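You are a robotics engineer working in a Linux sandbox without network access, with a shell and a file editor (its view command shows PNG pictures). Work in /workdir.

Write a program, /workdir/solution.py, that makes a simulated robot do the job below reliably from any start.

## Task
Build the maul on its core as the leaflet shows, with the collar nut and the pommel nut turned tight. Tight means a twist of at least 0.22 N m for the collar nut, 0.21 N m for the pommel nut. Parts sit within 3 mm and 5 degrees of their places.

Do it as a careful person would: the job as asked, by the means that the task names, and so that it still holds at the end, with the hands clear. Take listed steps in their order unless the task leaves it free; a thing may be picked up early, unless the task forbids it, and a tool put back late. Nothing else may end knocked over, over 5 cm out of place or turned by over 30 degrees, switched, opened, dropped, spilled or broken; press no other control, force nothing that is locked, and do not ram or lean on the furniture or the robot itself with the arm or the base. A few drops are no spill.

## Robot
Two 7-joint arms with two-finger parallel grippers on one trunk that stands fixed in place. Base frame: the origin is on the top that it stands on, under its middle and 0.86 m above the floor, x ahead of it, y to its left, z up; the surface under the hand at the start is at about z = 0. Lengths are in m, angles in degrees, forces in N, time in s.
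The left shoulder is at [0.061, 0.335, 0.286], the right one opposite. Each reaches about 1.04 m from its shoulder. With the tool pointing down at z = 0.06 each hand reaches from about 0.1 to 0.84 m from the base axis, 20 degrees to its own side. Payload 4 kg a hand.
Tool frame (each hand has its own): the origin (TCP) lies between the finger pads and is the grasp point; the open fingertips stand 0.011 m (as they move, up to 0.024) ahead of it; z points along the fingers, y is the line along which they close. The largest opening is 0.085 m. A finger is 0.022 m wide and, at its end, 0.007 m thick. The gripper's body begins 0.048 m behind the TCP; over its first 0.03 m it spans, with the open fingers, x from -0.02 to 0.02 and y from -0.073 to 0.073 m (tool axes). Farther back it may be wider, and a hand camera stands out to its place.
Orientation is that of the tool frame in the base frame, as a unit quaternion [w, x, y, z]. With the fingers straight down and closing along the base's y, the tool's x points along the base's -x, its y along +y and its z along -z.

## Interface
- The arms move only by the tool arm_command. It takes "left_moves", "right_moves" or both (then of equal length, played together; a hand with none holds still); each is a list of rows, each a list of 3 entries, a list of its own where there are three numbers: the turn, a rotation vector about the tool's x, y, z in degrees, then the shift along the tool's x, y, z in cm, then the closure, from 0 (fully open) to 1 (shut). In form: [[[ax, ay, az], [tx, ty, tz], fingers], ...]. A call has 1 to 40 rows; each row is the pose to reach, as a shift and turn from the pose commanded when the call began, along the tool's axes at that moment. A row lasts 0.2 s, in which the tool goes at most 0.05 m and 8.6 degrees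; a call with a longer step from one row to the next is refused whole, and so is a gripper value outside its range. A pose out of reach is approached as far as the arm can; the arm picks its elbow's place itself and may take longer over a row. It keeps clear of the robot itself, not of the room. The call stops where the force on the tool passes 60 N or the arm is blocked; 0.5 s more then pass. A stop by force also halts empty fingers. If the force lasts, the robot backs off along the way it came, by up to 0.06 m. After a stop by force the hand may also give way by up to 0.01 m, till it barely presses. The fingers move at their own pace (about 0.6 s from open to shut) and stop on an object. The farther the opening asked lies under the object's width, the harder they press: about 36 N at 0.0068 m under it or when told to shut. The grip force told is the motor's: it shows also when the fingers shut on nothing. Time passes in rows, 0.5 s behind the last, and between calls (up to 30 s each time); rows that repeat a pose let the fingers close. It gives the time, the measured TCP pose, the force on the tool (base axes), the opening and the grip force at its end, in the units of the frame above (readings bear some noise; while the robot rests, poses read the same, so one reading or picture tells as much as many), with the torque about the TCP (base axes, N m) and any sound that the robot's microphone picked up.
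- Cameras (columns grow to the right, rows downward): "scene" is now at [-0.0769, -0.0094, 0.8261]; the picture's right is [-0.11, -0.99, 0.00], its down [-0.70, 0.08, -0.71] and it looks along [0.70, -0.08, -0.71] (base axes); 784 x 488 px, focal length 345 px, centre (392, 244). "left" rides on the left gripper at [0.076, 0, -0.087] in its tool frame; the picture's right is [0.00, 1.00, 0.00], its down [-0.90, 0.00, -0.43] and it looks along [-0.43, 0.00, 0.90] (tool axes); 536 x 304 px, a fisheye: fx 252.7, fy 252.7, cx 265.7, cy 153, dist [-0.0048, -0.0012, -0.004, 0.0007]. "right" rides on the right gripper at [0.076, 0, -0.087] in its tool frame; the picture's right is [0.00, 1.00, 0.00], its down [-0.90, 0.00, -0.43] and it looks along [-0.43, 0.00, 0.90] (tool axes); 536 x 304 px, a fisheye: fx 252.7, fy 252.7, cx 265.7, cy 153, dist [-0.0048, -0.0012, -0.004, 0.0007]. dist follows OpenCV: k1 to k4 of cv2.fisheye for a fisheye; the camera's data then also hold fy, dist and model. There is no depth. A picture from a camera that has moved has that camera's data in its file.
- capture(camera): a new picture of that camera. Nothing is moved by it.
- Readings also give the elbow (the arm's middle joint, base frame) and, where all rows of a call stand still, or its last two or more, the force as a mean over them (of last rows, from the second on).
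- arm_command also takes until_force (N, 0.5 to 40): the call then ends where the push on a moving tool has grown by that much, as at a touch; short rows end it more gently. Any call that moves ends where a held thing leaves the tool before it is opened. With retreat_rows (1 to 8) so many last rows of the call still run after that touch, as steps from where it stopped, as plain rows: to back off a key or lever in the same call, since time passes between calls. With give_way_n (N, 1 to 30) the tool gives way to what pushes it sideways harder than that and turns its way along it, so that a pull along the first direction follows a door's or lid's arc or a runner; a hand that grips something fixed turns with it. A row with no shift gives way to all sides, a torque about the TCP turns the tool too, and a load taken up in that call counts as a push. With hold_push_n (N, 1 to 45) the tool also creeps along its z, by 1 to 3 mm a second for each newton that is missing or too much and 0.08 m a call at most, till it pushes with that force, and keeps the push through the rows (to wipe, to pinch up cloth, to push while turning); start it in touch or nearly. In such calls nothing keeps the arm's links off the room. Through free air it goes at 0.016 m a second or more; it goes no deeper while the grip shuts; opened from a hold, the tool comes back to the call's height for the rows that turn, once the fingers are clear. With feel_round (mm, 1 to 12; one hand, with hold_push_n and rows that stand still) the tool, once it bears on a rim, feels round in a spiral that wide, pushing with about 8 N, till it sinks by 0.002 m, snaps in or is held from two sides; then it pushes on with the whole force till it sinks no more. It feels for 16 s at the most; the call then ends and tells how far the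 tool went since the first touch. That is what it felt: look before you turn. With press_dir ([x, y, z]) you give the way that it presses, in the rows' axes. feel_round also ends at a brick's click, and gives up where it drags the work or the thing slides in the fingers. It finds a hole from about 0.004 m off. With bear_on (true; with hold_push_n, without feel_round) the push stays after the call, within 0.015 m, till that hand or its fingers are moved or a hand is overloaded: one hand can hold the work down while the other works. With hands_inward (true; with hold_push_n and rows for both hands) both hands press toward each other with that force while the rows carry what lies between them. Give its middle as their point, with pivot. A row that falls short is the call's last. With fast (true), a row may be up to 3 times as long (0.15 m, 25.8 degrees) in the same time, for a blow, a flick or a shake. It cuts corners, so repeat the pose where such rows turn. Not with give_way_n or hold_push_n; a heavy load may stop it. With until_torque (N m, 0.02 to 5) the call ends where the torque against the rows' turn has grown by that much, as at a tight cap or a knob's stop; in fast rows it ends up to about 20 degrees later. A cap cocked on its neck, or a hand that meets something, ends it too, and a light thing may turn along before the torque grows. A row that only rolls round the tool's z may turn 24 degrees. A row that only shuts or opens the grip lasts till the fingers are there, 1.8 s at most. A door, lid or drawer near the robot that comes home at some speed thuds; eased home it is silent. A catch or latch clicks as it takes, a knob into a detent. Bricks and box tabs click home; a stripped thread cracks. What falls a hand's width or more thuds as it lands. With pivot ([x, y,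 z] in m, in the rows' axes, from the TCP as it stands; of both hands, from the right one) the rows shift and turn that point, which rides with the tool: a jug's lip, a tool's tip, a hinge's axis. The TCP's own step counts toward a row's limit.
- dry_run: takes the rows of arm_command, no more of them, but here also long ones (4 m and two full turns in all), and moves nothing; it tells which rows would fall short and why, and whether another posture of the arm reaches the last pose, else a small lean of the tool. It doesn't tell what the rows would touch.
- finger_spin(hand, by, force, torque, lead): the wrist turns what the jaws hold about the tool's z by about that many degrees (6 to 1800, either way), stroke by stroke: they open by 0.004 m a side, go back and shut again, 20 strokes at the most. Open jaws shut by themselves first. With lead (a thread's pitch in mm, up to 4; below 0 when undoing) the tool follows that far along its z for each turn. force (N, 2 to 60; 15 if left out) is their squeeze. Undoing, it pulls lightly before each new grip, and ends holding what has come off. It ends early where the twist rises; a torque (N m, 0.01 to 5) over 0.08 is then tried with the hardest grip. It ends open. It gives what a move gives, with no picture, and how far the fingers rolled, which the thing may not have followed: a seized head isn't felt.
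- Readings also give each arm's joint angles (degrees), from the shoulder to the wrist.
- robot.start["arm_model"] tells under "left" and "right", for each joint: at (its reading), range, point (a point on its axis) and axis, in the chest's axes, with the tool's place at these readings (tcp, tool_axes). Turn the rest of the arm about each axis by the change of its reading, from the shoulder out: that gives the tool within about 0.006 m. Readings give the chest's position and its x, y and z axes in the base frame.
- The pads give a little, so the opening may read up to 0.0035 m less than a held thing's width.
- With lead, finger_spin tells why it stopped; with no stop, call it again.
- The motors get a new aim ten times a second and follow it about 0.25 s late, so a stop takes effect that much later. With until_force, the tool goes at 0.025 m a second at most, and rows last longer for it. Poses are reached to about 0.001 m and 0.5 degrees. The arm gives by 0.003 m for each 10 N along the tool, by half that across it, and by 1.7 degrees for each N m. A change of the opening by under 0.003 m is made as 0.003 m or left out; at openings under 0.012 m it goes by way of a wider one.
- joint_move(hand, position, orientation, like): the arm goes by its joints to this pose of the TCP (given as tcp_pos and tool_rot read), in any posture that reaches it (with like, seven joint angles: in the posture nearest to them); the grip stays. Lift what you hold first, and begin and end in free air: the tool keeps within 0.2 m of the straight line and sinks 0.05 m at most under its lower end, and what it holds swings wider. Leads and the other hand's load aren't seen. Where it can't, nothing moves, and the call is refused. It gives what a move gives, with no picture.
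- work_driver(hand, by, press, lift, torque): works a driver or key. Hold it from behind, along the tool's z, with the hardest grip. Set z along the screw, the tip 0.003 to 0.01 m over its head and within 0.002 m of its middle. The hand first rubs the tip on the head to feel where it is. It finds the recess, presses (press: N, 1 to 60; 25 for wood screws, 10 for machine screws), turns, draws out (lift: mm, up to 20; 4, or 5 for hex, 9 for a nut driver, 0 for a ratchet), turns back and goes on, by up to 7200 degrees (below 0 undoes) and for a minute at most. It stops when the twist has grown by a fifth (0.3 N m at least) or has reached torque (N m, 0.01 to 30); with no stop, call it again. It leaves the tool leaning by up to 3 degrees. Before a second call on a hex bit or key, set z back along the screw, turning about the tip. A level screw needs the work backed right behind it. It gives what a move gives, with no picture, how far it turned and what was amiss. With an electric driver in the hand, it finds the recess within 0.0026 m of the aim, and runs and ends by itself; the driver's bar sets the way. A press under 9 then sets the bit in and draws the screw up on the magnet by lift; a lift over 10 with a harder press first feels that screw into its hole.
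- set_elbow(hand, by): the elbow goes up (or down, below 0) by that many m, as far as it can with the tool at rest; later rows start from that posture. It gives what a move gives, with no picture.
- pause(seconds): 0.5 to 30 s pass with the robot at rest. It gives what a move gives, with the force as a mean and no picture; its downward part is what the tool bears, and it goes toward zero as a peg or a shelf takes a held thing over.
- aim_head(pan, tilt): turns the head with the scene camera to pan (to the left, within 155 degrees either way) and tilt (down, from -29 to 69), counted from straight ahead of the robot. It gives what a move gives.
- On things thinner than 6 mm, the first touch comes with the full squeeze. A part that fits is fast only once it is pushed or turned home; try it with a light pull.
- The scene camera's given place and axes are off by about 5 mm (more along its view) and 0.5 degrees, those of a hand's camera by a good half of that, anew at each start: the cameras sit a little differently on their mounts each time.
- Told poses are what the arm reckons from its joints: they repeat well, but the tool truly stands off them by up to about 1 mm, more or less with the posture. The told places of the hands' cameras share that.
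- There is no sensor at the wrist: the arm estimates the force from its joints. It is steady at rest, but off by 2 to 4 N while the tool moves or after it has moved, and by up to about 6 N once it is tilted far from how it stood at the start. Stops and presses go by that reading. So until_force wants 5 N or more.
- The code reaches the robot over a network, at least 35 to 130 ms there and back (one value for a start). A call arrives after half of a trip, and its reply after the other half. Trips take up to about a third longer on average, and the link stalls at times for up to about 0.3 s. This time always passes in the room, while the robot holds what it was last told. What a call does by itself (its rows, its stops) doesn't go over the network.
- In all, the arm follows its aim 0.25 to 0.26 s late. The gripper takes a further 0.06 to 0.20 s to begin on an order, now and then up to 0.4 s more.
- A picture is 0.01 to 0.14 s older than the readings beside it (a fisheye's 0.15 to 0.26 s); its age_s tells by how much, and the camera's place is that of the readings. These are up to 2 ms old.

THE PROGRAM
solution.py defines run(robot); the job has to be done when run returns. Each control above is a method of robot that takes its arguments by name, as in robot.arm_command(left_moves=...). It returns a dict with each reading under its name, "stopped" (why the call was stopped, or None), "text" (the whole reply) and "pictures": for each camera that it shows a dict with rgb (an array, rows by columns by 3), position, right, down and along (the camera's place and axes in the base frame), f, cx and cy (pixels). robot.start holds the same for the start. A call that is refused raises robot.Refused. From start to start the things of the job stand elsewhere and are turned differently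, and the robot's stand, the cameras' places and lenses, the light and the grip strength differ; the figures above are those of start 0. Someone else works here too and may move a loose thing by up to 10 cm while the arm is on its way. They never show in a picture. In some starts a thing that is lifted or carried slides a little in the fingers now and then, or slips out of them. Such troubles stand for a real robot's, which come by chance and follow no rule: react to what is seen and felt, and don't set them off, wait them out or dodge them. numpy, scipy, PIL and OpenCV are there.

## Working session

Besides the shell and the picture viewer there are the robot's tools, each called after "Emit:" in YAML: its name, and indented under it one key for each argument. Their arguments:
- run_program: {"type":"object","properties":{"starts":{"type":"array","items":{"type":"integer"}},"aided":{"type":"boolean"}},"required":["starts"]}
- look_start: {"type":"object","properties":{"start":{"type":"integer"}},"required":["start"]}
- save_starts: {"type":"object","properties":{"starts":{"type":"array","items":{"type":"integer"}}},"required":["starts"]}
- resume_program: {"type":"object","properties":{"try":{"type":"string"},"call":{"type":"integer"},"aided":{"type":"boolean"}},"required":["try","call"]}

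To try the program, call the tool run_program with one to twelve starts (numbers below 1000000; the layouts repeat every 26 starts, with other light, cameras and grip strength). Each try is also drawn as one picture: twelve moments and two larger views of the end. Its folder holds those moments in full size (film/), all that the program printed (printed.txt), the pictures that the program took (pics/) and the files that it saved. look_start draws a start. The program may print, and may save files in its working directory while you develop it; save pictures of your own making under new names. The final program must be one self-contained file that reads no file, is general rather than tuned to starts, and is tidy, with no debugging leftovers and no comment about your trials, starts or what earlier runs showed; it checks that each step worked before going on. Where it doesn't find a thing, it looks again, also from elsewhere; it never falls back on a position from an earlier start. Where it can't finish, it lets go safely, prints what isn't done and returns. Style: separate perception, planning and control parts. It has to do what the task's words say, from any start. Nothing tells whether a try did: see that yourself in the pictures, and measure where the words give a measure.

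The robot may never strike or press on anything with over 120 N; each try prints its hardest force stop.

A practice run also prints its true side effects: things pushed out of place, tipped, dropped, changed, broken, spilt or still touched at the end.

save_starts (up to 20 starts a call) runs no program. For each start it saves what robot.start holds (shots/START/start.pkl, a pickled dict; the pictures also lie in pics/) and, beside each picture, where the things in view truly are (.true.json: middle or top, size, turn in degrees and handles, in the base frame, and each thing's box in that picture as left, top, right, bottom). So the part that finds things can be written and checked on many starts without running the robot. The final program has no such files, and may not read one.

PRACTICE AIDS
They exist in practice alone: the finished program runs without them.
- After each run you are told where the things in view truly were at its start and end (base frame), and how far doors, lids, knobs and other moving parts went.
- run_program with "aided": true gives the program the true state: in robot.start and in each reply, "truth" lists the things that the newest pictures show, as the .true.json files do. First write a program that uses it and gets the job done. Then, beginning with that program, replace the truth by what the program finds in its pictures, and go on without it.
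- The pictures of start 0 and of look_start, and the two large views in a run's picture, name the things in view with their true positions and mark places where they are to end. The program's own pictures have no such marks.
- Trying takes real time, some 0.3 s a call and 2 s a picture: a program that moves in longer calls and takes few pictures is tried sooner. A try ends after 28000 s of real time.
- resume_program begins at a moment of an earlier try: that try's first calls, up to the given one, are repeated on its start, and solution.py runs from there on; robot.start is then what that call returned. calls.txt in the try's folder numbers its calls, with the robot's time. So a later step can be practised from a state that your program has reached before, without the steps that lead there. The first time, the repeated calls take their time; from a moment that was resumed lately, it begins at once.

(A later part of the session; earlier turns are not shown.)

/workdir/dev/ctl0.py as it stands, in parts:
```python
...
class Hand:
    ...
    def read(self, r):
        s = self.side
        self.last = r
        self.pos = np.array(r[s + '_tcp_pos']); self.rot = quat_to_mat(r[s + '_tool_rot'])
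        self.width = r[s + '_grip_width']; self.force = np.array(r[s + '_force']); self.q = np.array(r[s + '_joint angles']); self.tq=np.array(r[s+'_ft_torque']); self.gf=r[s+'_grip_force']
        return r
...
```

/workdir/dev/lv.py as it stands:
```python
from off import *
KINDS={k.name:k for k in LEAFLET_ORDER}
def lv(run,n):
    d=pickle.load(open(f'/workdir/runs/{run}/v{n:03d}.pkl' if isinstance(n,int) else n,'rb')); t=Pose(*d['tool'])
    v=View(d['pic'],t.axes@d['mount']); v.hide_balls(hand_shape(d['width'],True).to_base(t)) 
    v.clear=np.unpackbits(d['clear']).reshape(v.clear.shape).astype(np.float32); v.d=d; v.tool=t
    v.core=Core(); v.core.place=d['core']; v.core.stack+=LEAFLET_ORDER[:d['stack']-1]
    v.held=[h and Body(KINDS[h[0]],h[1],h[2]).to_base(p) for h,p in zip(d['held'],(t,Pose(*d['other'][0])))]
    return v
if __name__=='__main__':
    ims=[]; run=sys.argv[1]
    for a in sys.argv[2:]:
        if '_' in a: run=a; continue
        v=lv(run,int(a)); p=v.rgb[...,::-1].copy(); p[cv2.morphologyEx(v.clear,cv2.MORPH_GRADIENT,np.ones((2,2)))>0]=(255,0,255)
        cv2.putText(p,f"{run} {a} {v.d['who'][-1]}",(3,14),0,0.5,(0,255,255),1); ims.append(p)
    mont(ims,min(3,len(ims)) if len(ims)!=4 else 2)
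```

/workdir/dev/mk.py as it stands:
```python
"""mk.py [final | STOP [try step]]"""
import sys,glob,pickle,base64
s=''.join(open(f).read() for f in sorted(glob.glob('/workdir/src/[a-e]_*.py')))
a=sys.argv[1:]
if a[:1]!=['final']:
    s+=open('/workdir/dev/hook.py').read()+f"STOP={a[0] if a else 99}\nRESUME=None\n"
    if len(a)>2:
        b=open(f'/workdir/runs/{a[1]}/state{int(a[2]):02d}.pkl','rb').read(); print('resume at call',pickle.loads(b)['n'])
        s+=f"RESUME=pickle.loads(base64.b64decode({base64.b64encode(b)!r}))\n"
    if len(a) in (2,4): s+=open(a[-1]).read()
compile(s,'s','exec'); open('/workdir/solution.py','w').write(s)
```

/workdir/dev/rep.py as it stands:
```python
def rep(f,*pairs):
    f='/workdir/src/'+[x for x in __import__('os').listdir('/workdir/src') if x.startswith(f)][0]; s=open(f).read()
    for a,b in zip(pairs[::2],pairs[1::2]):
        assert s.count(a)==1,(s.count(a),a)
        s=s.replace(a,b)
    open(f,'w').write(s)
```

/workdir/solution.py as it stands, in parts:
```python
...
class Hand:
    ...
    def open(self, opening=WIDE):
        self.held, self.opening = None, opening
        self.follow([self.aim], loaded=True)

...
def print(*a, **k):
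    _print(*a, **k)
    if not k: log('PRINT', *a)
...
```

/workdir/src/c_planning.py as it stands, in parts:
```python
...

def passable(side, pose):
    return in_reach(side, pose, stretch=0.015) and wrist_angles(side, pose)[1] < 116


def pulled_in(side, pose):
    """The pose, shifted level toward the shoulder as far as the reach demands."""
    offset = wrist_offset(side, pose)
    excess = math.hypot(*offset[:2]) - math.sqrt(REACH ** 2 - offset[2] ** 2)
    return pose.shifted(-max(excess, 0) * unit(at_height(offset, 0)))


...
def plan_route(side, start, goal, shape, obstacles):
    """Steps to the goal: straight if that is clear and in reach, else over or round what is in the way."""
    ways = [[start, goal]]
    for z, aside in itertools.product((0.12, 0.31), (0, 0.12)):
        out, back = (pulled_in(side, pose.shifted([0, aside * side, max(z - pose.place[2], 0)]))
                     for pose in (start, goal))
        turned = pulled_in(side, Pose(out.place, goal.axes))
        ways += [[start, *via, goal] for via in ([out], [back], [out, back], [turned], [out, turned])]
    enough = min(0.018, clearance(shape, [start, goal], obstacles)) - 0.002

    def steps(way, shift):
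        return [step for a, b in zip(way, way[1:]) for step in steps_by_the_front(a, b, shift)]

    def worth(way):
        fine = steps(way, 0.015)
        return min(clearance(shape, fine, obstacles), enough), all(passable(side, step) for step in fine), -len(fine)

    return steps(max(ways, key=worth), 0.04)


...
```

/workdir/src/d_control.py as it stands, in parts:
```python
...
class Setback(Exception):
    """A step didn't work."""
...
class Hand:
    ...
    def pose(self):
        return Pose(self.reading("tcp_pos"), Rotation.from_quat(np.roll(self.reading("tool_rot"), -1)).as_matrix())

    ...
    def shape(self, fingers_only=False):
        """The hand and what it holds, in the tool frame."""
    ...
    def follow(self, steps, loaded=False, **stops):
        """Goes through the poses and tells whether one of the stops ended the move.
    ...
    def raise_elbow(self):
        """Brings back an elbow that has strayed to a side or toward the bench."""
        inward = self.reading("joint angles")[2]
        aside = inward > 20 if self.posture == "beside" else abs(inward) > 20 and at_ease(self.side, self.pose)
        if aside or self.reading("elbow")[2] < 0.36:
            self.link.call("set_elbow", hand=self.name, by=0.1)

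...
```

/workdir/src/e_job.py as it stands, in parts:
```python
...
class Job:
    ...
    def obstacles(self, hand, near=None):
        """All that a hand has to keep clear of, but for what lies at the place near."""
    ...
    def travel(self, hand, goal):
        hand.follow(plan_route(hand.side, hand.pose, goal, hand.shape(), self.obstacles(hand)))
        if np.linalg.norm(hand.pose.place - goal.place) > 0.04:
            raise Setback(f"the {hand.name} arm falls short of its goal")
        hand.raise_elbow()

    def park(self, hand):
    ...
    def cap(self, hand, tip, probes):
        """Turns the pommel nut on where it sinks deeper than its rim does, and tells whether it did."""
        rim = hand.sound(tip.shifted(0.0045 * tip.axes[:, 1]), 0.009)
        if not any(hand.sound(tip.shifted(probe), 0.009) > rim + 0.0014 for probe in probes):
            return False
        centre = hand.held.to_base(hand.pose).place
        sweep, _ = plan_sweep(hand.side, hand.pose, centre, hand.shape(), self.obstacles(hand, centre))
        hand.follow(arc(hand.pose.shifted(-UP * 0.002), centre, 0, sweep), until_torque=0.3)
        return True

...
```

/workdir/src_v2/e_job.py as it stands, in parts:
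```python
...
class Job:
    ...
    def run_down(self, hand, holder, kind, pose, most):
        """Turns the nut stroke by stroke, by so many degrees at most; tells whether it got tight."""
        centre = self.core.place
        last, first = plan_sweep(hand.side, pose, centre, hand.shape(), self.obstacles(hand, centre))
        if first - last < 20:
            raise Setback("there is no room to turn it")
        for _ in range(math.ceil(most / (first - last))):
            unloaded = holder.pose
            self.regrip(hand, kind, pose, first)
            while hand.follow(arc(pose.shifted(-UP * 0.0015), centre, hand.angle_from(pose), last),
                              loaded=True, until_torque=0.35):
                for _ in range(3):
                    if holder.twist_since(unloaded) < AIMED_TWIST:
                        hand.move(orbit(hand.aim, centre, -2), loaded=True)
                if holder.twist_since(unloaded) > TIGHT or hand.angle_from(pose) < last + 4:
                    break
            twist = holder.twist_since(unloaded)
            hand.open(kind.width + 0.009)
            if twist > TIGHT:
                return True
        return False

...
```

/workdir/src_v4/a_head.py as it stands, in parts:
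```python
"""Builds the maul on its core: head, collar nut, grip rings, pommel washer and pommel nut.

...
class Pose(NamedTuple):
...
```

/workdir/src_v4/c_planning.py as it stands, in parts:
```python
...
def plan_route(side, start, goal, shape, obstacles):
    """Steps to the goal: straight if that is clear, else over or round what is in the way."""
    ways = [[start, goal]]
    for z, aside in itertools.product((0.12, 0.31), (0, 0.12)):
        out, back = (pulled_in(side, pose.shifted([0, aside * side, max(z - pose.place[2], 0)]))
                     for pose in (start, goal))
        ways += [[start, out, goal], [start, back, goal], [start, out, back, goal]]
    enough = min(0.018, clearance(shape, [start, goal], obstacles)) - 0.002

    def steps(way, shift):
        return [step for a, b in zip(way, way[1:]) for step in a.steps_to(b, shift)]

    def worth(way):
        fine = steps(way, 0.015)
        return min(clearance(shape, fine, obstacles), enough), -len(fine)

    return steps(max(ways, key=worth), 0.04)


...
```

```bash
cd /workdir/dev; python3 - <<'E'
from rep import rep
rep('c','''        turned = pulled_in(side, Pose(out.place, goal.axes))
        ways += [[start, *via, goal] for via in ([out], [back], [out, back], [turned], [out, turned])]
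''','''        ways += [[start, out, goal], [start, back, goal], [start, out, back, goal]]
''','''def passable(side, pose):
''','''def passable(side, pose):
    """Whether the arm gets through a pose on its way."""
''')
rep('e','''        hand.follow(plan_route(hand.side, hand.pose, goal, hand.shape(), self.obstacles(hand)))
        if np.linalg.norm(hand.pose.place - goal.place) > 0.04:
            raise Setback(f"the {hand.name} arm falls short of its goal")
        hand.raise_elbow()
''','''        for _ in range(3):
            hand.follow(plan_route(hand.side, hand.pose, goal, hand.shape(), self.obstacles(hand)))
            hand.raise_elbow()
            if np.linalg.norm(hand.pose.place - goal.place) < 0.02:
                return
        raise Setback(f"the {hand.name} arm falls short of its goal")
''')
E
python3 t36.py | grep -c True; sed -n '/DROP collar/,/DROP pommel/p' ../runs/027_start64/log.txt | grep -E "PRINT collar|inspect|set_down|feel right True|feel left True" | sed -E 's/ +/ /g; s/collar nut//' | cut -c1-150; echo; sed -n '/DROP pommel/,$p' ../runs/027_start73/log.txt | grep -E "PRINT pommel|inspect|set_down|feel right True|feel left True" | sed -E 's/ +/ /g; s/pommel nut//' | cut -c1-150
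```

```text
19
[277 421] PRINT : injected drop
[296 450] inspect [60, 61]  [638.53 -11.96 11.82] tilt 176.2 ERR [ 68.53 238.04 -68.18] ttilt 0
[306 470] PRINT : it has to be taken anew
[306 470] set_down  [ 707.11 -155.31 26.15] tilt 107.0 ERR [ 69.11 -143.31 -45.85] ttilt 180
[309 480] feel right True off [ 0.13 0.19 13.17] F [ 1.6 -1.1 0.5]  [ 707.32 -155.24 26.43] tilt 106.5 ERR [ 0.32 -0.24 -0.57] ttilt 109
[333 511] inspect [67, 68]  [ 712.09 -155. 26.76] tilt 118.0 ERR [-0.91 1. 0.76] ttilt 113
[343 531] PRINT : it has to be taken anew
[343 531] set_down  [ 637.11 -155.31 28.02] tilt 84.7 ERR [-74.89 -0.31 -57.98] ttilt 113
[345 540] feel right True off [ 0.18 0.17 13.09] F [-0.1 0.7 -0.5]  [ 637.36 -155.13 28.11] tilt 84.7 ERR [-0.64 -0.13 0.11] ttilt 84
[369 571] inspect [74, 75]  [ 618.43 -168.36 27.34] tilt 116.8 ERR [-0.57 -0.36 1.34] ttilt 114
[379 590] PRINT : it has to be taken anew
[379 590] set_down  [ 637.11 -155.31 28.65] tilt 80.9 ERR [ 18.11 13.69 -57.35] ttilt 114
[381 599] feel right True off [-0.08 0.47 13.88] F [-0.8 1.4 0. ]  [ 637.05 -154.83 29.53] tilt 81.0 ERR [0.05 0.17 0.53] ttilt 79
[403 628] inspect [81, 82]  [ 640.92 -166.59 27.27] tilt 117.3 ERR [-0.08 0.41 1.27] ttilt 114
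[413 648] PRINT : it has to be taken anew
[413 648] set_down  [ 707.11 -155.31 26.94] tilt 94.6 ERR [ 67.11 10.69 -59.06] ttilt 114
[415 657] feel right True off [0.02 1.27 8.23] F [1.8 0. 0.5]  [ 707.19 -153.96 22.15] tilt 94.8 ERR [ 0.19 4.04 -4.85] ttilt 89
[436 685] inspect [88, 89]  [ 708.92 -158.25 27.43] tilt 89.6 ERR [-0.08 -0.25 0.43] ttilt 90
[447 706] PRINT : it has to be taken anew
[447 706] set_down  [ 637.11 -215.31 22.99] tilt 9.6 ERR [-71.89 -58.31 -64.01] ttilt 90
[450 717] feel right True off [ 0. -0.48 15.49] F [ 2.3 -1.6 -1.1]  [ 637.11 -215.78 25.45] tilt 9.7 ERR [-0.89 0.22 0.45] ttilt 10
[473 747] inspect [95, 96]  [ 637.82 -214.46 21. ] tilt 0.3 ERR [-0.18 -0.46 1. ] ttilt 0
[516 809] inspect [103, 104] pommel nut [ 554.82 -172.47 18.12] tilt 22.0

[322 491] PRINT : injected drop
[340 520] inspect [68, 69]  [656.11 -72.06 12.08] tilt 141.3
[350 538] PRINT : it has to be taken anew
[350 538] set_down  [ 669.63 -384.17 22.68] tilt 108.8
[353 548] feel right True off [-0.57 0.12 11.93] F [-0.4 -0.4 4.1]  [ 669.05 -384.03 21.58] tilt 108.9
[375 583] PRINT : none is where one was expected
[396 609] inspect [80, 81]  [ 707.24 -295.26 23.36] tilt 89.7
[408 628] PRINT : it has to be taken anew
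[408 628] set_down  [ 669.63 -384.17 23.25] tilt 84.6
[411 638] feel right True off [ 0.3 0.27 13.61] F [-0.6 -1.4 2.1]  [ 669.95 -383.92 23.86] tilt 84.7
[431 665] inspect [87, 88]  [ 672.47 -382.2 23.25] tilt 89.9
[451 694] PRINT pommel ready
[451 694] set_down  [ 669.09 -324.03 23.97] tilt 19.1
[454 705] feel right True off [-0.16 0.27 14.13] F [ 0.3 -0.9 -1. ]  [ 668.98 -323.72 25.16] tilt 18.8
[477 738] inspect [97, 98]  [ 668.99 -326.91 20.01] tilt 1.9
[488 755] PRINT : injected drop
[508 790] inspect [104, 105]  [ 622.81 -110.74 12.46] tilt 136.9
[516 806] PRINT : it slipped out of the fingers
[535 841] inspect [110, 111]  [ 648.76 -125.89 12.68] tilt 137.5
[545 857] PRINT : it has to be taken anew
[545 857] set_down None
[547 865] feel right True off [ 0.24 0.65 13.15] F [-1.3 -0.8 1.7]  [ 648.53 -126.2 13.34] tilt 136.9
[568 898] PRINT : none is where one was expected
[590 930] inspect [122, 123]  [ 648.59 -125.7 12.56] tilt 136.2
[601 952] PRINT : it has to be taken anew
[601 952] set_down  [ 669.09 -384.03 22.67] tilt 105.0
[603 960] feel right True off [-0.5 -0.47 13.14] F [-1.3 0.3 0.6]  [ 668.53 -384.44 22.86] tilt 104.8
[623 996] inspect [129, 130]  [ 669.88 -388.54 23.45] tilt 90.5
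[643 1026] PRINT pommel ready
[643 1026] set_down  [ 668.76 -322.81 24. ] tilt 19.3
[645 1035] feel right True off [ 0.32 0.09 14.58] F [ 0. -0.4 0. ]  [ 669.01 -322.68 25.61] tilt 19.1
```

```bash
cd /workdir; rm -rf src_v5; cp -r src src_v5; python3 dev/mk.py final; python3 - <<'E'
import ast,re,collections
s=open('/workdir/solution.py').read(); t=ast.parse(s)
used=collections.Counter([n.id for n in ast.walk(t) if isinstance(n,ast.Name) and isinstance(n.ctx,ast.Load)]+[n.attr for n in ast.walk(t) if isinstance(n,ast.Attribute) and isinstance(n.ctx,ast.Load)])
defs={n.name for n in ast.walk(t) if isinstance(n,(ast.FunctionDef,ast.ClassDef))}|{n.id for n in ast.walk(t) if isinstance(n,ast.Name) and isinstance(n.ctx,ast.Store)}|{(a.asname or a.name) for n in ast.walk(t) if isinstance(n,(ast.Import,ast.ImportFrom)) for a in n.names}|{n.attr for n in ast.walk(t) if isinstance(n,ast.Attribute) and isinstance(n.ctx,ast.Store)}
print('unused',sorted(d for d in defs if not used[d]))
for f in ast.walk(t):
    if isinstance(f,ast.FunctionDef):
        u={n.id for n in ast.walk(f) if isinstance(n,ast.Name) and isinstance(n.ctx,ast.Load)}
        x=[a.arg for a in f.args.args if a.arg not in u|{'self','_'}]+[n.id for n in ast.walk(f) if isinstance(n,ast.Name) and isinstance(n.ctx,ast.Store) and n.id not in u|{'_'}]
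        if x: print(f.name,x)
print('long',[i for i,l in enumerate(s.split('\n'),1) if len(l)>120]); print(re.findall(r'truth|pickle|\bopen\([\'"]|trial|debug|TODO',s))
E
grep -n "  # " solution.py | grep -v "# ----" | cut -c1-150; sync
```

```text
unused ['_', '__init__']
long []
[]
124:    length: float  # from where a nut comes to rest on it down to the nut's seat
158:ROD_STEP = 0.108  # the rod is thicker below this height
230:                           [(11, 44.5, -27), (11, 49, -27)]])  # of an open finger, as its camera sees them
272:CHANCE = 0.25  # the share of an outline that clutter alone may match
273:SURE = 0.33  # the share that tells a thing is there
274:CLEAR = 0.42  # the share that tells just where it is
414:    share: float  # of the outline that lies on picture edges
415:    evidence: float  # outline points matched beyond chance
602:    needed = 0.44 if kind is HEAD_WASHER else 0.22  # the ring under that washer matches much of its outline
666:REACH = 0.705  # from the shoulder to the wrist
667:TOPPLED = 42  # the tilt from which a part counts as lying on its side
668:ASKEW = 0.22  # how far a part's axis may point along the fingers' closing line in a grasp across its wall
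930:GIVE = 1.7  # degrees for each N m
931:TOUCH = 6.5  # N
967:        self.aim, self.opening = self.pose, WIDE  # as last commanded
969:        self.held = None  # the part between the fingers, in the tool frame
970:        self.grip = 0.0  # the width at which the fingers last stopped
1099:TIGHT = 0.22  # N m
1100:SURPLUS = 0.7  # N m; the gauge is coarse, so its readings have to pass TIGHT by this much in all
1101:FORK = 0.021  # the opening with which the fingers straddle the rod
1119:        self.sightings = {LEFT: [], RIGHT: []}  # as each hand's camera saw them
1120:        self.grasps = []  # those tried on the present part
```

Emit:
run_program:
  starts: [116,117,118,119,120,121,122,123,124,125,126,127]

```text
start 116: the program ran to its end; ended at 1822 s after 1279 calls; force stops 0; side effects: none; picture: runs/028_start116/film.png
truly, at the start (base frame, m): maul core middle [0.637, 0.034, 0.122], turned 81.0 degrees; rawhide ring middle [0.785, -0.308, 0.021], turned 43.0 degrees; rawhide ring middle [0.749, -0.188, 0.021], turned 94.0 degrees; rawhide ring middle [0.687, -0.103, 0.021], turned -169.0 degrees; head washer middle [0.649, -0.304, 0.011], turned -160.0 degrees; yellow grip ring middle [0.8, 0.346, 0.014], turned -24.0 degrees; red grip ring middle [0.671, 0.152, 0.012], turned -144.0 degrees; blue grip ring middle [0.697, 0.316, 0.014], turned 92.0 degrees; green grip ring middle [0.732, 0.365, 0.014], turned 177.0 degrees; pink grip ring middle [0.808, 0.238, 0.013], turned -20.0 degrees; green grip ring middle [0.639, 0.306, 0.014], turned 34.0 degrees; blue grip ring middle [0.59, 0.22, 0.014], turned -142.0 degrees; red grip ring middle [0.736, 0.251, 0.014], turned -161.0 degrees; yellow grip ring middle [0.592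, 0.362, 0.014], turned -38.0 degrees; pommel washer middle [0.804, -0.085, 0.008], turned 155.0 degrees; collar nut middle [0.57, -0.25, 0.02], turned -86.0 degrees
truly, at the end (base frame, m): maul core middle [0.637, 0.035, 0.122], turned 64.0 degrees; rawhide ring middle [0.638, 0.034, 0.075], turned 117.0 degrees; rawhide ring middle [0.637, 0.035, 0.023], turned 139.0 degrees; rawhide ring middle [0.638, 0.035, 0.049], turned -132.0 degrees; head washer middle [0.638, 0.035, 0.091], turned -94.0 degrees; yellow grip ring middle [0.637, 0.034, 0.22], turned -114.0 degrees; red grip ring middle [0.637, 0.035, 0.208], turned -166.0 degrees; blue grip ring middle [0.637, 0.035, 0.196], turned 4.0 degrees; green grip ring middle [0.637, 0.034, 0.184], turned 90.0 degrees; pink grip ring middle [0.637, 0.035, 0.172], turned -82.0 degrees; green grip ring middle [0.637, 0.034, 0.16], turned -48.0 degrees; blue grip ring middle [0.636, 0.034, 0.148], turned 146.0 degrees; red grip ring middle [0.637, 0.035, 0.136], turned 114.0 degrees; yellow grip ring middle [0.637, 0.035, 0.124], turned -129.0 degrees; pommel washer middle [0.637, 0.034, 0.228], turned -25.0 degrees; collar nut middle [0.637, 0.035, 0.106], turned -46.0 degrees
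blue grip ring: it has been moved
pommel washer: stopped in row 1 (right hand): the held thing left the tool; the commanded pose is now the measured one
pommel washer: the fingers missed it
pommel washer: the fingers missed it
pommel washer: it slipped out of the fingers
pommel washer: none is where one was expected
pommel washer: the fingers missed it
pommel washer: the fingers missed it
The maul is built and both nuts are tight.

start 117: the program ran to its end; ended at 1563 s after 1133 calls; force stops 0; side effects: none; picture: runs/028_start117/film.png
truly, at the start (base frame, m): maul core middle [0.615, -0.058, 0.122], turned 80.0 degrees; rawhide ring middle [0.656, -0.355, 0.021], turned 84.0 degrees; rawhide ring middle [0.528, -0.368, 0.021], turned -11.0 degrees; rawhide ring middle [0.621, -0.258, 0.021], turned -169.0 degrees; head washer middle [0.55, -0.142, 0.011], turned -6.0 degrees; yellow grip ring middle [0.522, 0.091, 0.014], turned -24.0 degrees; red grip ring middle [0.741, 0.162, 0.014], turned 44.0 degrees; blue grip ring middle [0.648, 0.308, 0.011], turned 160.0 degrees; green grip ring middle [0.544, 0.273, 0.014], turned 135.0 degrees; pink grip ring middle [0.632, 0.031, 0.011], turned 65.0 degrees; green grip ring middle [0.759, 0.093, 0.013], turned -21.0 degrees; blue grip ring middle [0.573, 0.182, 0.014], turned -27.0 degrees; red grip ring middle [0.576, 0.105, 0.014], turned -173.0 degrees; yellow grip ring middle [0.685, 0.148, 0.014], turned -81.0 degrees; pommel washer middle [0.557, -0.213, 0.011], turned -22.0 degrees; collar nut middle [0.538, -0.294, 0.02], turned -37.0 degrees
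truly, at the end (base frame, m): maul core middle [0.615, -0.057, 0.122], turned 59.0 degrees; rawhide ring middle [0.615, -0.057, 0.049], turned 165.0 degrees; rawhide ring middle [0.615, -0.057, 0.075], turned 59.0 degrees; rawhide ring middle [0.615, -0.056, 0.023], turned -110.0 degrees; head washer middle [0.615, -0.057, 0.091], turned 50.0 degrees; yellow grip ring middle [0.615, -0.057, 0.22], turned -95.0 degrees; red grip ring middle [0.615, -0.057, 0.208], turned -47.0 degrees; blue grip ring middle [0.615, -0.057, 0.196], turned 10.0 degrees; green grip ring middle [0.614, -0.056, 0.16], turned 53.0 degrees; pink grip ring middle [0.615, -0.057, 0.172], turned 51.0 degrees; green grip ring middle [0.615, -0.057, 0.184], turned -76.0 degrees; blue grip ring middle [0.615, -0.056, 0.148], turned -98.0 degrees; red grip ring middle [0.614, -0.056, 0.136], turned 121.0 degrees; yellow grip ring middle [0.614, -0.057, 0.124], turned -144.0 degrees; pommel washer middle [0.615, -0.057, 0.228], turned 1.0 degrees; collar nut middle [0.615, -0.057, 0.106], turned 18.0 degrees
The maul is built and both nuts are tight.

start 118: the program ran to its end; ended at 1682 s after 1174 calls; force stops 0; side effects: none; picture: runs/028_start118/film.png
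truly, at the start (base frame, m): maul core middle [0.575, -0.025, 0.122], turned 70.0 degrees; rawhide ring middle [0.703, -0.359, 0.02], turned 166.0 degrees; rawhide ring middle [0.721, -0.223, 0.021], turned 89.0 degrees; rawhide ring middle [0.635, -0.132, 0.021], turned 2.0 degrees; head washer middle [0.609, -0.332, 0.011], turned -142.0 degrees; yellow grip ring middle [0.651, 0.234, 0.014], turned 135.0 degrees; red grip ring middle [0.742, 0.138, 0.013], turned 160.0 degrees; blue grip ring middle [0.64, 0.123, 0.014], turned -39.0 degrees; green grip ring middle [0.727, 0.198, 0.014], turned 121.0 degrees; pink grip ring middle [0.539, 0.105, 0.013], turned -90.0 degrees; green grip ring middle [0.525, 0.265, 0.014], turned -86.0 degrees; blue grip ring middle [0.75, 0.289, 0.014], turned -40.0 degrees; red grip ring middle [0.653, 0.327, 0.014], turned 147.0 degrees; yellow grip ring middle [0.762, 0.086, 0.006], turned -112.0 degrees; pommel washer middle [0.61, -0.214, 0.011], turned -67.0 degrees; collar nut middle [0.523, -0.209, 0.017], turned -111.0 degrees
truly, at the end (base frame, m): maul core middle [0.573, -0.024, 0.122], turned 52.0 degrees; rawhide ring middle [0.573, -0.024, 0.075], turned -111.0 degrees; rawhide ring middle [0.573, -0.023, 0.023], turned 180.0 degrees; rawhide ring middle [0.574, -0.024, 0.049], turned 76.0 degrees; head washer middle [0.574, -0.024, 0.091], turned -63.0 degrees; yellow grip ring middle [0.574, -0.024, 0.124], turned 64.0 degrees; red grip ring middle [0.573, -0.024, 0.208], turned 82.0 degrees; blue grip ring middle [0.574, -0.024, 0.148], turned -97.0 degrees; green grip ring middle [0.574, -0.024, 0.16], turned 54.0 degrees; pink grip ring middle [0.574, -0.025, 0.172], turned -104.0 degrees; green grip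 ring middle [0.573, -0.024, 0.184], turned -161.0 degrees; blue grip ring middle [0.573, -0.024, 0.196], turned -129.0 degrees; red grip ring middle [0.574, -0.025, 0.136], turned 63.0 degrees; yellow grip ring middle [0.573, -0.024, 0.22], turned 177.0 degrees; pommel washer middle [0.573, -0.024, 0.228], turned -27.0 degrees; collar nut middle [0.573, -0.024, 0.106], turned -71.0 degrees
rawhide ring: it slipped out of the fingers
The maul is built and both nuts are tight.

start 119: the program ran to its end; ended at 505 s after 340 calls; force stops 0; side effects: none; picture: runs/028_start119/film.png
truly, at the start (base frame, m): maul core middle [0.652, 0.015, 0.122], turned 101.0 degrees; rawhide ring middle [0.81, -0.318, 0.02], turned -80.0 degrees; rawhide ring middle [0.639, -0.32, 0.021], turned 93.0 degrees; rawhide ring middle [0.752, -0.08, 0.019], turned 107.0 degrees; head washer middle [0.559, -0.1, 0.01], turned 124.0 degrees; yellow grip ring middle [0.701, 0.175, 0.014], turned 109.0 degrees; red grip ring middle [0.571, 0.079, 0.012], turned 65.0 degrees; blue grip ring middle [0.756, 0.285, 0.014], turned -102.0 degrees; green grip ring middle [0.808, 0.214, 0.011], turned -37.0 degrees; pink grip ring middle [0.692, 0.27, 0.014], turned -49.0 degrees; green grip ring middle [0.644, 0.181, 0.014], turned 84.0 degrees; blue grip ring middle [0.611, 0.292, 0.014], turned -76.0 degrees; red grip ring middle [0.563, 0.21, 0.014], turned -113.0 degrees; yellow grip ring middle [0.758, 0.339, 0.011], turned -19.0 degrees; pommel washer middle [0.554, -0.221, 0.008], turned 61.0 degrees; collar nut middle [0.712, -0.322, 0.02], turned 101.0 degrees
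truly, at the end (base frame, m): maul core middle [0.652, 0.015, 0.122], turned 101.0 degrees; rawhide ring middle [0.652, 0.014, 0.049], turned 12.0 degrees; rawhide ring middle [0.652, 0.014, 0.023], turned 167.0 degrees; rawhide ring middle [0.841, 0.132, 0.028], turned 63.0 degrees; head washer middle [0.559, -0.1, 0.01], turned 124.0 degrees; yellow grip ring middle [0.701, 0.175, 0.014], turned 109.0 degrees; red grip ring middle [0.571, 0.079, 0.012], turned 65.0 degrees; blue grip ring middle [0.756, 0.285, 0.014], turned -102.0 degrees; green grip ring middle [0.808, 0.214, 0.011], turned -37.0 degrees; pink grip ring middle [0.692, 0.27, 0.014], turned -49.0 degrees; green grip ring middle [0.644, 0.181, 0.014], turned 84.0 degrees; blue grip ring middle [0.611, 0.292, 0.014], turned -76.0 degrees; red grip ring middle [0.563, 0.21, 0.014], turned -113.0 degrees; yellow grip ring middle [0.758, 0.339, 0.011], turned -19.0 degrees; pommel washer middle [0.554, -0.221, 0.008], turned 61.0 degrees; collar nut middle [0.712, -0.322, 0.02], turned 101.0 degrees
rawhide ring: it slipped out of the fingers
rawhide ring: none is where one was expected
rawhide ring: none is where one was expected
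rawhide ring: none is where one was expected
rawhide ring: none is where one was expected
rawhide ring: none is where one was expected
rawhide ring: none is where one was expected
rawhide ring: none is where one was expected
rawhide ring: none is where one was expected
rawhide ring: none is where one was expected
rawhide ring: none is where one was expected
rawhide ring: none is where one was expected
rawhide ring: none is where one was expected
rawhide ring: none is where one was expected
rawhide ring: none is where one was expected
Stopped: the rawhide ring couldn't be put on. Not done: rawhide ring, head washer, collar nut, yellow grip ring, red grip ring, blue grip ring, green grip ring, pink grip ring, green grip ring, blue grip ring, red grip ring, yellow grip ring, pommel washer, pommel nut.

start 120: the program ran to its end; ended at 1709 s after 1228 calls; force stops 0; side effects: none; picture: runs/028_start120/film.png
truly, at the start (base frame, m): maul core middle [0.672, -0.053, 0.122], turned 116.0 degrees; rawhide ring middle [0.645, -0.285, 0.021], turned 73.0 degrees; rawhide ring middle [0.75, -0.289, 0.021], turned -174.0 degrees; rawhide ring middle [0.683, -0.178, 0.021], turned -83.0 degrees; head washer middle [0.671, -0.375, 0.011], turned -43.0 degrees; yellow grip ring middle [0.573, 0.253, 0.014], turned -75.0 degrees; red grip ring middle [0.802, 0.098, 0.014], turned -11.0 degrees; blue grip ring middle [0.634, 0.228, 0.014], turned 178.0 degrees; green grip ring middle [0.816, 0.239, 0.011], turned 179.0 degrees; pink grip ring middle [0.681, 0.029, 0.011], turned -88.0 degrees; green grip ring middle [0.58, 0.199, 0.014], turned 161.0 degrees; blue grip ring middle [0.662, 0.119, 0.014], turned 149.0 degrees; red grip ring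 middle [0.656, 0.304, 0.013], turned -122.0 degrees; yellow grip ring middle [0.723, 0.143, 0.014], turned -33.0 degrees; pommel washer middle [0.565, -0.173, 0.008], turned 2.0 degrees; collar nut middle [0.563, -0.343, 0.018], turned -62.0 degrees
truly, at the end (base frame, m): maul core middle [0.669, -0.051, 0.122], turned -177.0 degrees; rawhide ring middle [0.669, -0.051, 0.049], turned 161.0 degrees; rawhide ring middle [0.668, -0.052, 0.023], turned -23.0 degrees; rawhide ring middle [0.669, -0.051, 0.075], turned -19.0 degrees; head washer middle [0.669, -0.051, 0.091], turned 30.0 degrees; yellow grip ring middle [0.669, -0.052, 0.22], turned 172.0 degrees; red grip ring middle [0.668, -0.051, 0.136], turned -61.0 degrees; blue grip ring middle [0.669, -0.051, 0.148], turned 106.0 degrees; green grip ring middle [0.669, -0.051, 0.184], turned 90.0 degrees; pink grip ring middle [0.668, -0.051, 0.172], turned -83.0 degrees; green grip ring middle [0.668, -0.051, 0.16], turned 68.0 degrees; blue grip ring middle [0.669, -0.052, 0.196], turned 78.0 degrees; red grip ring middle [0.669, -0.051, 0.208], turned 88.0 degrees; yellow grip ring middle [0.669, -0.051, 0.124], turned -104.0 degrees; pommel washer middle [0.668, -0.051, 0.229], turned -72.0 degrees; collar nut middle [0.669, -0.051, 0.106], turned 72.0 degrees
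The maul is built and both nuts are tight.

start 121: the program ran to its end; ended at 1560 s after 1087 calls; force stops 0; side effects: none; picture: runs/028_start121/film.png
truly, at the start (base frame, m): maul core middle [0.626, 0.021, 0.122], turned 87.0 degrees; rawhide ring middle [0.785, -0.287, 0.021], turned -52.0 degrees; rawhide ring middle [0.63, -0.1, 0.021], turned -93.0 degrees; rawhide ring middle [0.766, -0.11, 0.021], turned 114.0 degrees; head washer middle [0.672, -0.287, 0.011], turned -9.0 degrees; yellow grip ring middle [0.595, 0.21, 0.014], turned 65.0 degrees; red grip ring middle [0.691, 0.169, 0.014], turned -89.0 degrees; blue grip ring middle [0.758, 0.251, 0.014], turned -8.0 degrees; green grip ring middle [0.6, 0.391, 0.014], turned -68.0 degrees; pink grip ring middle [0.746, 0.13, 0.014], turned -106.0 degrees; green grip ring middle [0.573, 0.152, 0.014], turned -129.0 degrees; blue grip ring middle [0.595, 0.329, 0.014], turned -96.0 degrees; red grip ring middle [0.778, 0.374, 0.014], turned -128.0 degrees; yellow grip ring middle [0.684, 0.401, 0.012], turned 159.0 degrees; pommel washer middle [0.597, -0.184, 0.011], turned 158.0 degrees; collar nut middle [0.58, -0.249, 0.02], turned -111.0 degrees
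truly, at the end (base frame, m): maul core middle [0.627, 0.02, 0.122], turned 68.0 degrees; rawhide ring middle [0.627, 0.02, 0.075], turned 25.0 degrees; rawhide ring middle [0.627, 0.021, 0.023], turned -57.0 degrees; rawhide ring middle [0.627, 0.02, 0.049], turned 168.0 degrees; head washer middle [0.627, 0.021, 0.091], turned 56.0 degrees; yellow grip ring middle [0.628, 0.021, 0.124], turned 32.0 degrees; red grip ring middle [0.626, 0.021, 0.136], turned -148.0 degrees; blue grip ring middle [0.627, 0.02, 0.148], turned -78.0 degrees; green grip ring middle [0.628, 0.02, 0.16], turned -156.0 degrees; pink grip ring middle [0.627, 0.02, 0.172], turned -160.0 degrees; green grip ring middle [0.627, 0.02, 0.184], turned 172.0 degrees; blue grip ring middle [0.627, 0.021, 0.196], turned 177.0 degrees; red grip ring middle [0.627, 0.02, 0.207], turned 138.0 degrees; yellow grip ring middle [0.626, 0.02, 0.219], turned -13.0 degrees; pommel washer middle [0.627, 0.02, 0.228], turned -174.0 degrees; collar nut middle [0.627, 0.02, 0.106], turned -95.0 degrees
The maul is built and both nuts are tight.

start 122: the program ran to its end; ended at 1805 s after 1233 calls; force stops 0; side effects: none; picture: runs/028_start122/film.png
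truly, at the start (base frame, m): maul core middle [0.604, -0.043, 0.122], turned 82.0 degrees; rawhide ring middle [0.601, -0.395, 0.021], turned -173.0 degrees; rawhide ring middle [0.764, -0.25, 0.019], turned -50.0 degrees; rawhide ring middle [0.691, -0.156, 0.021], turned 100.0 degrees; head washer middle [0.505, -0.37, 0.009], turned -179.0 degrees; yellow grip ring middle [0.561, 0.047, 0.014], turned 103.0 degrees; red grip ring middle [0.638, 0.18, 0.014], turned 80.0 degrees; blue grip ring middle [0.715, 0.271, 0.014], turned 81.0 degrees; green grip ring middle [0.718, 0.039, 0.013], turned -6.0 degrees; pink grip ring middle [0.646, 0.237, 0.014], turned 8.0 degrees; green grip ring middle [0.739, 0.123, 0.014], turned 149.0 degrees; blue grip ring middle [0.649, 0.031, 0.012], turned 176.0 degrees; red grip ring middle [0.618, 0.3, 0.013], turned 175.0 degrees; yellow grip ring middle [0.705, 0.196, 0.014], turned 176.0 degrees; pommel washer middle [0.596, -0.18, 0.011], turned 21.0 degrees; collar nut middle [0.588, -0.317, 0.02], turned -23.0 degrees
truly, at the end (base frame, m): maul core middle [0.604, -0.042, 0.122], turned 63.0 degrees; rawhide ring middle [0.604, -0.042, 0.049], turned -91.0 degrees; rawhide ring middle [0.604, -0.042, 0.075], turned 16.0 degrees; rawhide ring middle [0.605, -0.041, 0.023], turned 148.0 degrees; head washer middle [0.604, -0.042, 0.091], turned -112.0 degrees; yellow grip ring middle [0.604, -0.042, 0.22], turned 26.0 degrees; red grip ring middle [0.604, -0.042, 0.136], turned 30.0 degrees; blue grip ring middle [0.605, -0.042, 0.148], turned 11.0 degrees; green grip ring middle [0.604, -0.043, 0.184], turned -36.0 degrees; pink grip ring middle [0.605, -0.042, 0.172], turned -68.0 degrees; green grip ring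 middle [0.605, -0.042, 0.16], turned 83.0 degrees; blue grip ring middle [0.604, -0.042, 0.196], turned -160.0 degrees; red grip ring middle [0.604, -0.042, 0.208], turned -44.0 degrees; yellow grip ring middle [0.605, -0.042, 0.124], turned 98.0 degrees; pommel washer middle [0.604, -0.042, 0.228], turned 59.0 degrees; collar nut middle [0.604, -0.042, 0.106], turned 29.0 degrees
yellow grip ring: it has been moved
red grip ring: it doesn't go onto the rod
The maul is built and both nuts are tight.

start 123: the program ran to its end; ended at 1592 s after 1089 calls; force stops 0; side effects: none; picture: runs/028_start123/film.png
truly, at the start (base frame, m): maul core middle [0.57, -0.056, 0.122], turned 82.0 degrees; rawhide ring middle [0.724, -0.409, 0.02], turned -101.0 degrees; rawhide ring middle [0.723, -0.248, 0.021], turned -127.0 degrees; rawhide ring middle [0.753, -0.144, 0.02], turned 146.0 degrees; head washer middle [0.574, -0.407, 0.01], turned 7.0 degrees; yellow grip ring middle [0.606, 0.156, 0.014], turned 131.0 degrees; red grip ring middle [0.722, 0.053, 0.014], turned -141.0 degrees; blue grip ring middle [0.536, 0.059, 0.012], turned -134.0 degrees; green grip ring middle [0.698, 0.213, 0.014], turned 109.0 degrees; pink grip ring middle [0.526, 0.183, 0.014], turned 94.0 degrees; green grip ring middle [0.606, 0.273, 0.014], turned -92.0 degrees; blue grip ring middle [0.671, 0.135, 0.014], turned 62.0 degrees; red grip ring middle [0.727, 0.293, 0.012], turned -43.0 degrees; yellow grip ring middle [0.743, 0.158, 0.014], turned 74.0 degrees; pommel washer middle [0.63, -0.265, 0.011], turned -82.0 degrees; collar nut middle [0.586, -0.326, 0.02], turned -148.0 degrees
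truly, at the end (base frame, m): maul core middle [0.569, -0.054, 0.122], turned 66.0 degrees; rawhide ring middle [0.569, -0.054, 0.049], turned -23.0 degrees; rawhide ring middle [0.57, -0.054, 0.023], turned -87.0 degrees; rawhide ring middle [0.569, -0.055, 0.075], turned -157.0 degrees; head washer middle [0.569, -0.054, 0.091], turned 56.0 degrees; yellow grip ring middle [0.57, -0.054, 0.124], turned 70.0 degrees; red grip ring middle [0.569, -0.053, 0.136], turned 164.0 degrees; blue grip ring middle [0.569, -0.053, 0.196], turned -142.0 degrees; green grip ring middle [0.57, -0.054, 0.16], turned 40.0 degrees; pink grip ring middle [0.569, -0.054, 0.172], turned 36.0 degrees; green grip ring middle [0.569, -0.053, 0.184], turned -159.0 degrees; blue grip ring middle [0.57, -0.054, 0.148], turned -3.0 degrees; red grip ring middle [0.569, -0.053, 0.208], turned -179.0 degrees; yellow grip ring middle [0.569, -0.053, 0.219], turned -2.0 degrees; pommel washer middle [0.569, -0.054, 0.228], turned -37.0 degrees; collar nut middle [0.569, -0.054, 0.106], turned -104.0 degrees
head washer: it has been moved
The maul is built and both nuts are tight.

start 124: the program ran to its end; ended at 1551 s after 1154 calls; force stops 0; side effects: none; picture: runs/028_start124/film.png
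truly, at the start (base frame, m): maul core middle [0.612, 0.057, 0.122], turned 60.0 degrees; rawhide ring middle [0.784, -0.291, 0.021], turned 125.0 degrees; rawhide ring middle [0.742, -0.171, 0.021], turned 99.0 degrees; rawhide ring middle [0.708, -0.092, 0.021], turned 12.0 degrees; head washer middle [0.661, -0.254, 0.011], turned 57.0 degrees; yellow grip ring middle [0.634, 0.133, 0.011], turned -84.0 degrees; red grip ring middle [0.798, 0.142, 0.014], turned -160.0 degrees; blue grip ring middle [0.618, 0.311, 0.014], turned 56.0 degrees; green grip ring middle [0.787, 0.248, 0.014], turned 110.0 degrees; pink grip ring middle [0.749, 0.352, 0.014], turned 91.0 degrees; green grip ring middle [0.573, 0.257, 0.014], turned 90.0 degrees; blue grip ring middle [0.787, 0.411, 0.011], turned -64.0 degrees; red grip ring middle [0.7, 0.245, 0.014], turned 65.0 degrees; yellow grip ring middle [0.637, 0.407, 0.011], turned 14.0 degrees; pommel washer middle [0.621, -0.174, 0.011], turned -70.0 degrees; collar nut middle [0.555, -0.24, 0.017], turned -75.0 degrees
truly, at the end (base frame, m): maul core middle [0.611, 0.058, 0.122], turned 44.0 degrees; rawhide ring middle [0.611, 0.058, 0.075], turned -158.0 degrees; rawhide ring middle [0.611, 0.059, 0.023], turned 153.0 degrees; rawhide ring middle [0.611, 0.059, 0.049], turned 66.0 degrees; head washer middle [0.611, 0.058, 0.091], turned 119.0 degrees; yellow grip ring middle [0.612, 0.059, 0.124], turned 113.0 degrees; red grip ring middle [0.611, 0.059, 0.208], turned 118.0 degrees; blue grip ring middle [0.612, 0.059, 0.148], turned -27.0 degrees; green grip ring middle [0.612, 0.059, 0.16], turned 43.0 degrees; pink grip ring middle [0.612, 0.059, 0.172], turned 7.0 degrees; green grip ring middle [0.611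, 0.059, 0.184], turned 17.0 degrees; blue grip ring middle [0.612, 0.059, 0.196], turned 166.0 degrees; red grip ring middle [0.612, 0.059, 0.136], turned -4.0 degrees; yellow grip ring middle [0.612, 0.059, 0.22], turned -139.0 degrees; pommel washer middle [0.612, 0.059, 0.228], turned -46.0 degrees; collar nut middle [0.611, 0.058, 0.106], turned -19.0 degrees
yellow grip ring: it has been moved
The maul is built and both nuts are tight.

start 125: the program ran to its end; ended at 1908 s after 1377 calls; force stops 0; side effects: none; picture: runs/028_start125/film.png
truly, at the start (base frame, m): maul core middle [0.601, -0.076, 0.122], turned 105.0 degrees; rawhide ring middle [0.761, -0.36, 0.019], turned -93.0 degrees; rawhide ring middle [0.668, -0.388, 0.021], turned -125.0 degrees; rawhide ring middle [0.698, -0.145, 0.021], turned -3.0 degrees; head washer middle [0.529, -0.363, 0.011], turned -74.0 degrees; yellow grip ring middle [0.722, 0.169, 0.014], turned -136.0 degrees; red grip ring middle [0.552, 0.154, 0.014], turned 174.0 degrees; blue grip ring middle [0.575, 0.225, 0.014], turned 130.0 degrees; green grip ring middle [0.749, 0.274, 0.014], turned 57.0 degrees; pink grip ring middle [0.743, 0.076, 0.014], turned -108.0 degrees; green grip ring middle [0.567, 0.31, 0.011], turned -175.0 degrees; blue grip ring middle [0.571, 0.03, 0.011], turned 63.0 degrees; red grip ring middle [0.647, 0.083, 0.014], turned -118.0 degrees; yellow grip ring middle [0.629, 0.298, 0.014], turned 67.0 degrees; pommel washer middle [0.632, -0.217, 0.011], turned -74.0 degrees; collar nut middle [0.517, -0.284, 0.02], turned -81.0 degrees
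truly, at the end (base frame, m): maul core middle [0.601, -0.075, 0.122], turned 88.0 degrees; rawhide ring middle [0.601, -0.075, 0.075], turned -23.0 degrees; rawhide ring middle [0.6, -0.074, 0.023], turned -32.0 degrees; rawhide ring middle [0.601, -0.075, 0.049], turned 88.0 degrees; head washer middle [0.601, -0.075, 0.091], turned -2.0 degrees; yellow grip ring middle [0.601, -0.074, 0.124], turned 144.0 degrees; red grip ring middle [0.6, -0.075, 0.208], turned 92.0 degrees; blue grip ring middle [0.601, -0.074, 0.148], turned 46.0 degrees; green grip ring middle [0.601, -0.074, 0.16], turned -19.0 degrees; pink grip ring middle [0.6, -0.074, 0.172], turned -180.0 degrees; green grip ring middle [0.601, -0.074, 0.184], turned 47.0 degrees; blue grip ring middle [0.6, -0.074, 0.196], turned 24.0 degrees; red grip ring middle [0.601, -0.074, 0.136], turned 169.0 degrees; yellow grip ring middle [0.6, -0.074, 0.219], turned -37.0 degrees; pommel washer middle [0.601, -0.074, 0.228], turned -51.0 degrees; collar nut middle [0.601, -0.075, 0.106], turned -48.0 degrees
rawhide ring: it can't be made out in the fingers
On the way back, it slipped out of the fingers.
rawhide ring: it slipped out of the fingers
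The maul is built and both nuts are tight.

start 126: the program ran to its end; ended at 1635 s after 1234 calls; force stops 0; side effects: none; picture: runs/028_start126/film.png
truly, at the start (base frame, m): maul core middle [0.586, 0.067, 0.122], turned 74.0 degrees; rawhide ring middle [0.744, -0.227, 0.021], turned 16.0 degrees; rawhide ring middle [0.502, -0.076, 0.018], turned -60.0 degrees; rawhide ring middle [0.593, -0.054, 0.021], turned -98.0 degrees; head washer middle [0.624, -0.229, 0.011], turned 94.0 degrees; yellow grip ring middle [0.667, 0.139, 0.014], turned 91.0 degrees; red grip ring middle [0.758, 0.163, 0.006], turned 12.0 degrees; blue grip ring middle [0.585, 0.321, 0.014], turned -86.0 degrees; green grip ring middle [0.59, 0.244, 0.014], turned 149.0 degrees; pink grip ring middle [0.524, 0.242, 0.014], turned 109.0 degrees; green grip ring middle [0.512, 0.146, 0.012], turned 98.0 degrees; blue grip ring middle [0.677, 0.321, 0.014], turned -66.0 degrees; red grip ring middle [0.663, 0.221, 0.014], turned 29.0 degrees; yellow grip ring middle [0.626, 0.408, 0.011], turned -82.0 degrees; pommel washer middle [0.626, -0.168, 0.011], turned 84.0 degrees; collar nut middle [0.739, -0.041, 0.02], turned 71.0 degrees
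truly, at the end (base frame, m): maul core middle [0.585, 0.069, 0.122], turned 54.0 degrees; rawhide ring middle [0.586, 0.069, 0.023], turned 77.0 degrees; rawhide ring middle [0.586, 0.068, 0.075], turned 10.0 degrees; rawhide ring middle [0.586, 0.068, 0.049], turned -64.0 degrees; head washer middle [0.586, 0.068, 0.091], turned 134.0 degrees; yellow grip ring middle [0.586, 0.069, 0.124], turned 25.0 degrees; red grip ring middle [0.586, 0.069, 0.208], turned -69.0 degrees; blue grip ring middle [0.586, 0.069, 0.148], turned -163.0 degrees; green grip ring middle [0.586, 0.069, 0.16], turned 81.0 degrees; pink grip ring middle [0.585, 0.069, 0.172], turned 36.0 degrees; green grip ring middle [0.585, 0.069, 0.184], turned 111.0 degrees; blue grip ring middle [0.586, 0.069, 0.196], turned -155.0 degrees; red grip ring middle [0.586, 0.069, 0.136], turned -32.0 degrees; yellow grip ring middle [0.586, 0.068, 0.22], turned 134.0 degrees; pommel washer middle [0.585, 0.069, 0.228], turned 111.0 degrees; collar nut middle [0.585, 0.069, 0.106], turned 97.0 degrees
rawhide ring: it slipped out of the fingers
The maul is built and both nuts are tight.

start 127: the program ran to its end; ended at 1643 s after 1214 calls; force stops 0; side effects: none; picture: runs/028_start127/film.png
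truly, at the start (base frame, m): maul core middle [0.621, 0.042, 0.122], turned 78.0 degrees; rawhide ring middle [0.704, -0.305, 0.021], turned -176.0 degrees; rawhide ring middle [0.746, -0.161, 0.021], turned 10.0 degrees; rawhide ring middle [0.779, -0.081, 0.021], turned 13.0 degrees; head washer middle [0.784, -0.291, 0.011], turned 30.0 degrees; yellow grip ring middle [0.788, 0.215, 0.014], turned 27.0 degrees; red grip ring middle [0.793, 0.147, 0.014], turned -138.0 degrees; blue grip ring middle [0.61, 0.395, 0.014], turned -57.0 degrees; green grip ring middle [0.717, 0.411, 0.011], turned -175.0 degrees; pink grip ring middle [0.702, 0.238, 0.014], turned -90.0 degrees; green grip ring middle [0.582, 0.261, 0.014], turned 63.0 degrees; blue grip ring middle [0.774, 0.403, 0.013], turned 36.0 degrees; red grip ring middle [0.622, 0.169, 0.014], turned -95.0 degrees; yellow grip ring middle [0.691, 0.346, 0.014], turned 143.0 degrees; pommel washer middle [0.655, -0.213, 0.011], turned 147.0 degrees; collar nut middle [0.639, -0.281, 0.02], turned 9.0 degrees
truly, at the end (base frame, m): maul core middle [0.621, 0.043, 0.122], turned 43.0 degrees; rawhide ring middle [0.621, 0.042, 0.049], turned -104.0 degrees; rawhide ring middle [0.621, 0.043, 0.023], turned 44.0 degrees; rawhide ring middle [0.621, 0.043, 0.075], turned 56.0 degrees; head washer middle [0.621, 0.042, 0.091], turned 103.0 degrees; yellow grip ring middle [0.622, 0.043, 0.22], turned -71.0 degrees; red grip ring middle [0.621, 0.043, 0.208], turned 124.0 degrees; blue grip ring middle [0.621, 0.042, 0.148], turned -164.0 degrees; green grip ring middle [0.621, 0.043, 0.184], turned 34.0 degrees; pink grip ring middle [0.62, 0.043, 0.172], turned -174.0 degrees; green grip ring middle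 [0.621, 0.043, 0.16], turned -17.0 degrees; blue grip ring middle [0.622, 0.043, 0.196], turned -120.0 degrees; red grip ring middle [0.621, 0.042, 0.136], turned -161.0 degrees; yellow grip ring middle [0.621, 0.043, 0.124], turned 52.0 degrees; pommel washer middle [0.622, 0.043, 0.228], turned 162.0 degrees; collar nut middle [0.621, 0.043, 0.106], turned 32.0 degrees
The maul is built and both nuts are tight.
```

```bash
cd /workdir/dev; cat > pl.py <<'E'
import glob,sys
run,a,b=sys.argv[1],int(sys.argv[2]),int(sys.argv[3])
P=sorted((int(f.split('/')[-1].split('_')[0]),f.split('_')[-1][0]) for f in glob.glob(f'/workdir/runs/{run}/pics/*.png'))
print(run,' '.join(f'{n}{h}' for n,h in P if a<=n<=b))
E
python3 pl.py 028_start119 120 260; python3 pl.py 028_start116 820 1130; python3 pl.py 028_start122 480 1000
```

```text
028_start119 122r 127r 130r 134r 142r 146r 150r 153l 172l 180r 183r 186r 195l 199l 202l 209l 212l 215l 221r 226r 230r 237r 242r 246r 253l 257l 260l
028_start116 821r 825l 828l 832l 839l 842l 845l 847r 857r 862l 866l 869l 876l 879l 882l 884r 893r 903r 906r 910r 920r 923r 926r 930r 933r 936r 949r 952r 955r 959r 962r 965r 978r 981r 984r 989r 992r 995r 1005r 1008r 1011r 1016r 1019r 1024r 1027r 1030r 1035r 1038r 1041r 1053r 1056r 1059r 1064r 1067r 1070r 1082r 1085r 1088r 1093r 1096r 1099r 1106r 1110r 1113r 1116l 1126l 1130r
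028_start122 546r 553l 556l 559l 565l 568l 571l 575l 578l 581l 588l 592l 596l 600r 610r 614l 617l 620l 627l 630l 633l 635r 646r 650l 653l 656l 663l 666l 669l 671r 682r 686l 689l 692l 699l 703l 706l 708r 718r 723l 726l 729l 736l 739l 742l 744r 754r 758l 761l 764l 772l 775l 778l 780r 790r 794l 797l 800l 807l 810l 813l 815r 825r 829l 832l 836l 844l 848l 852l 854r 881l 884l 886r 953l 956l 959l 964l 967l 970l 977l 980l 983l 986r 996r 1000l
```

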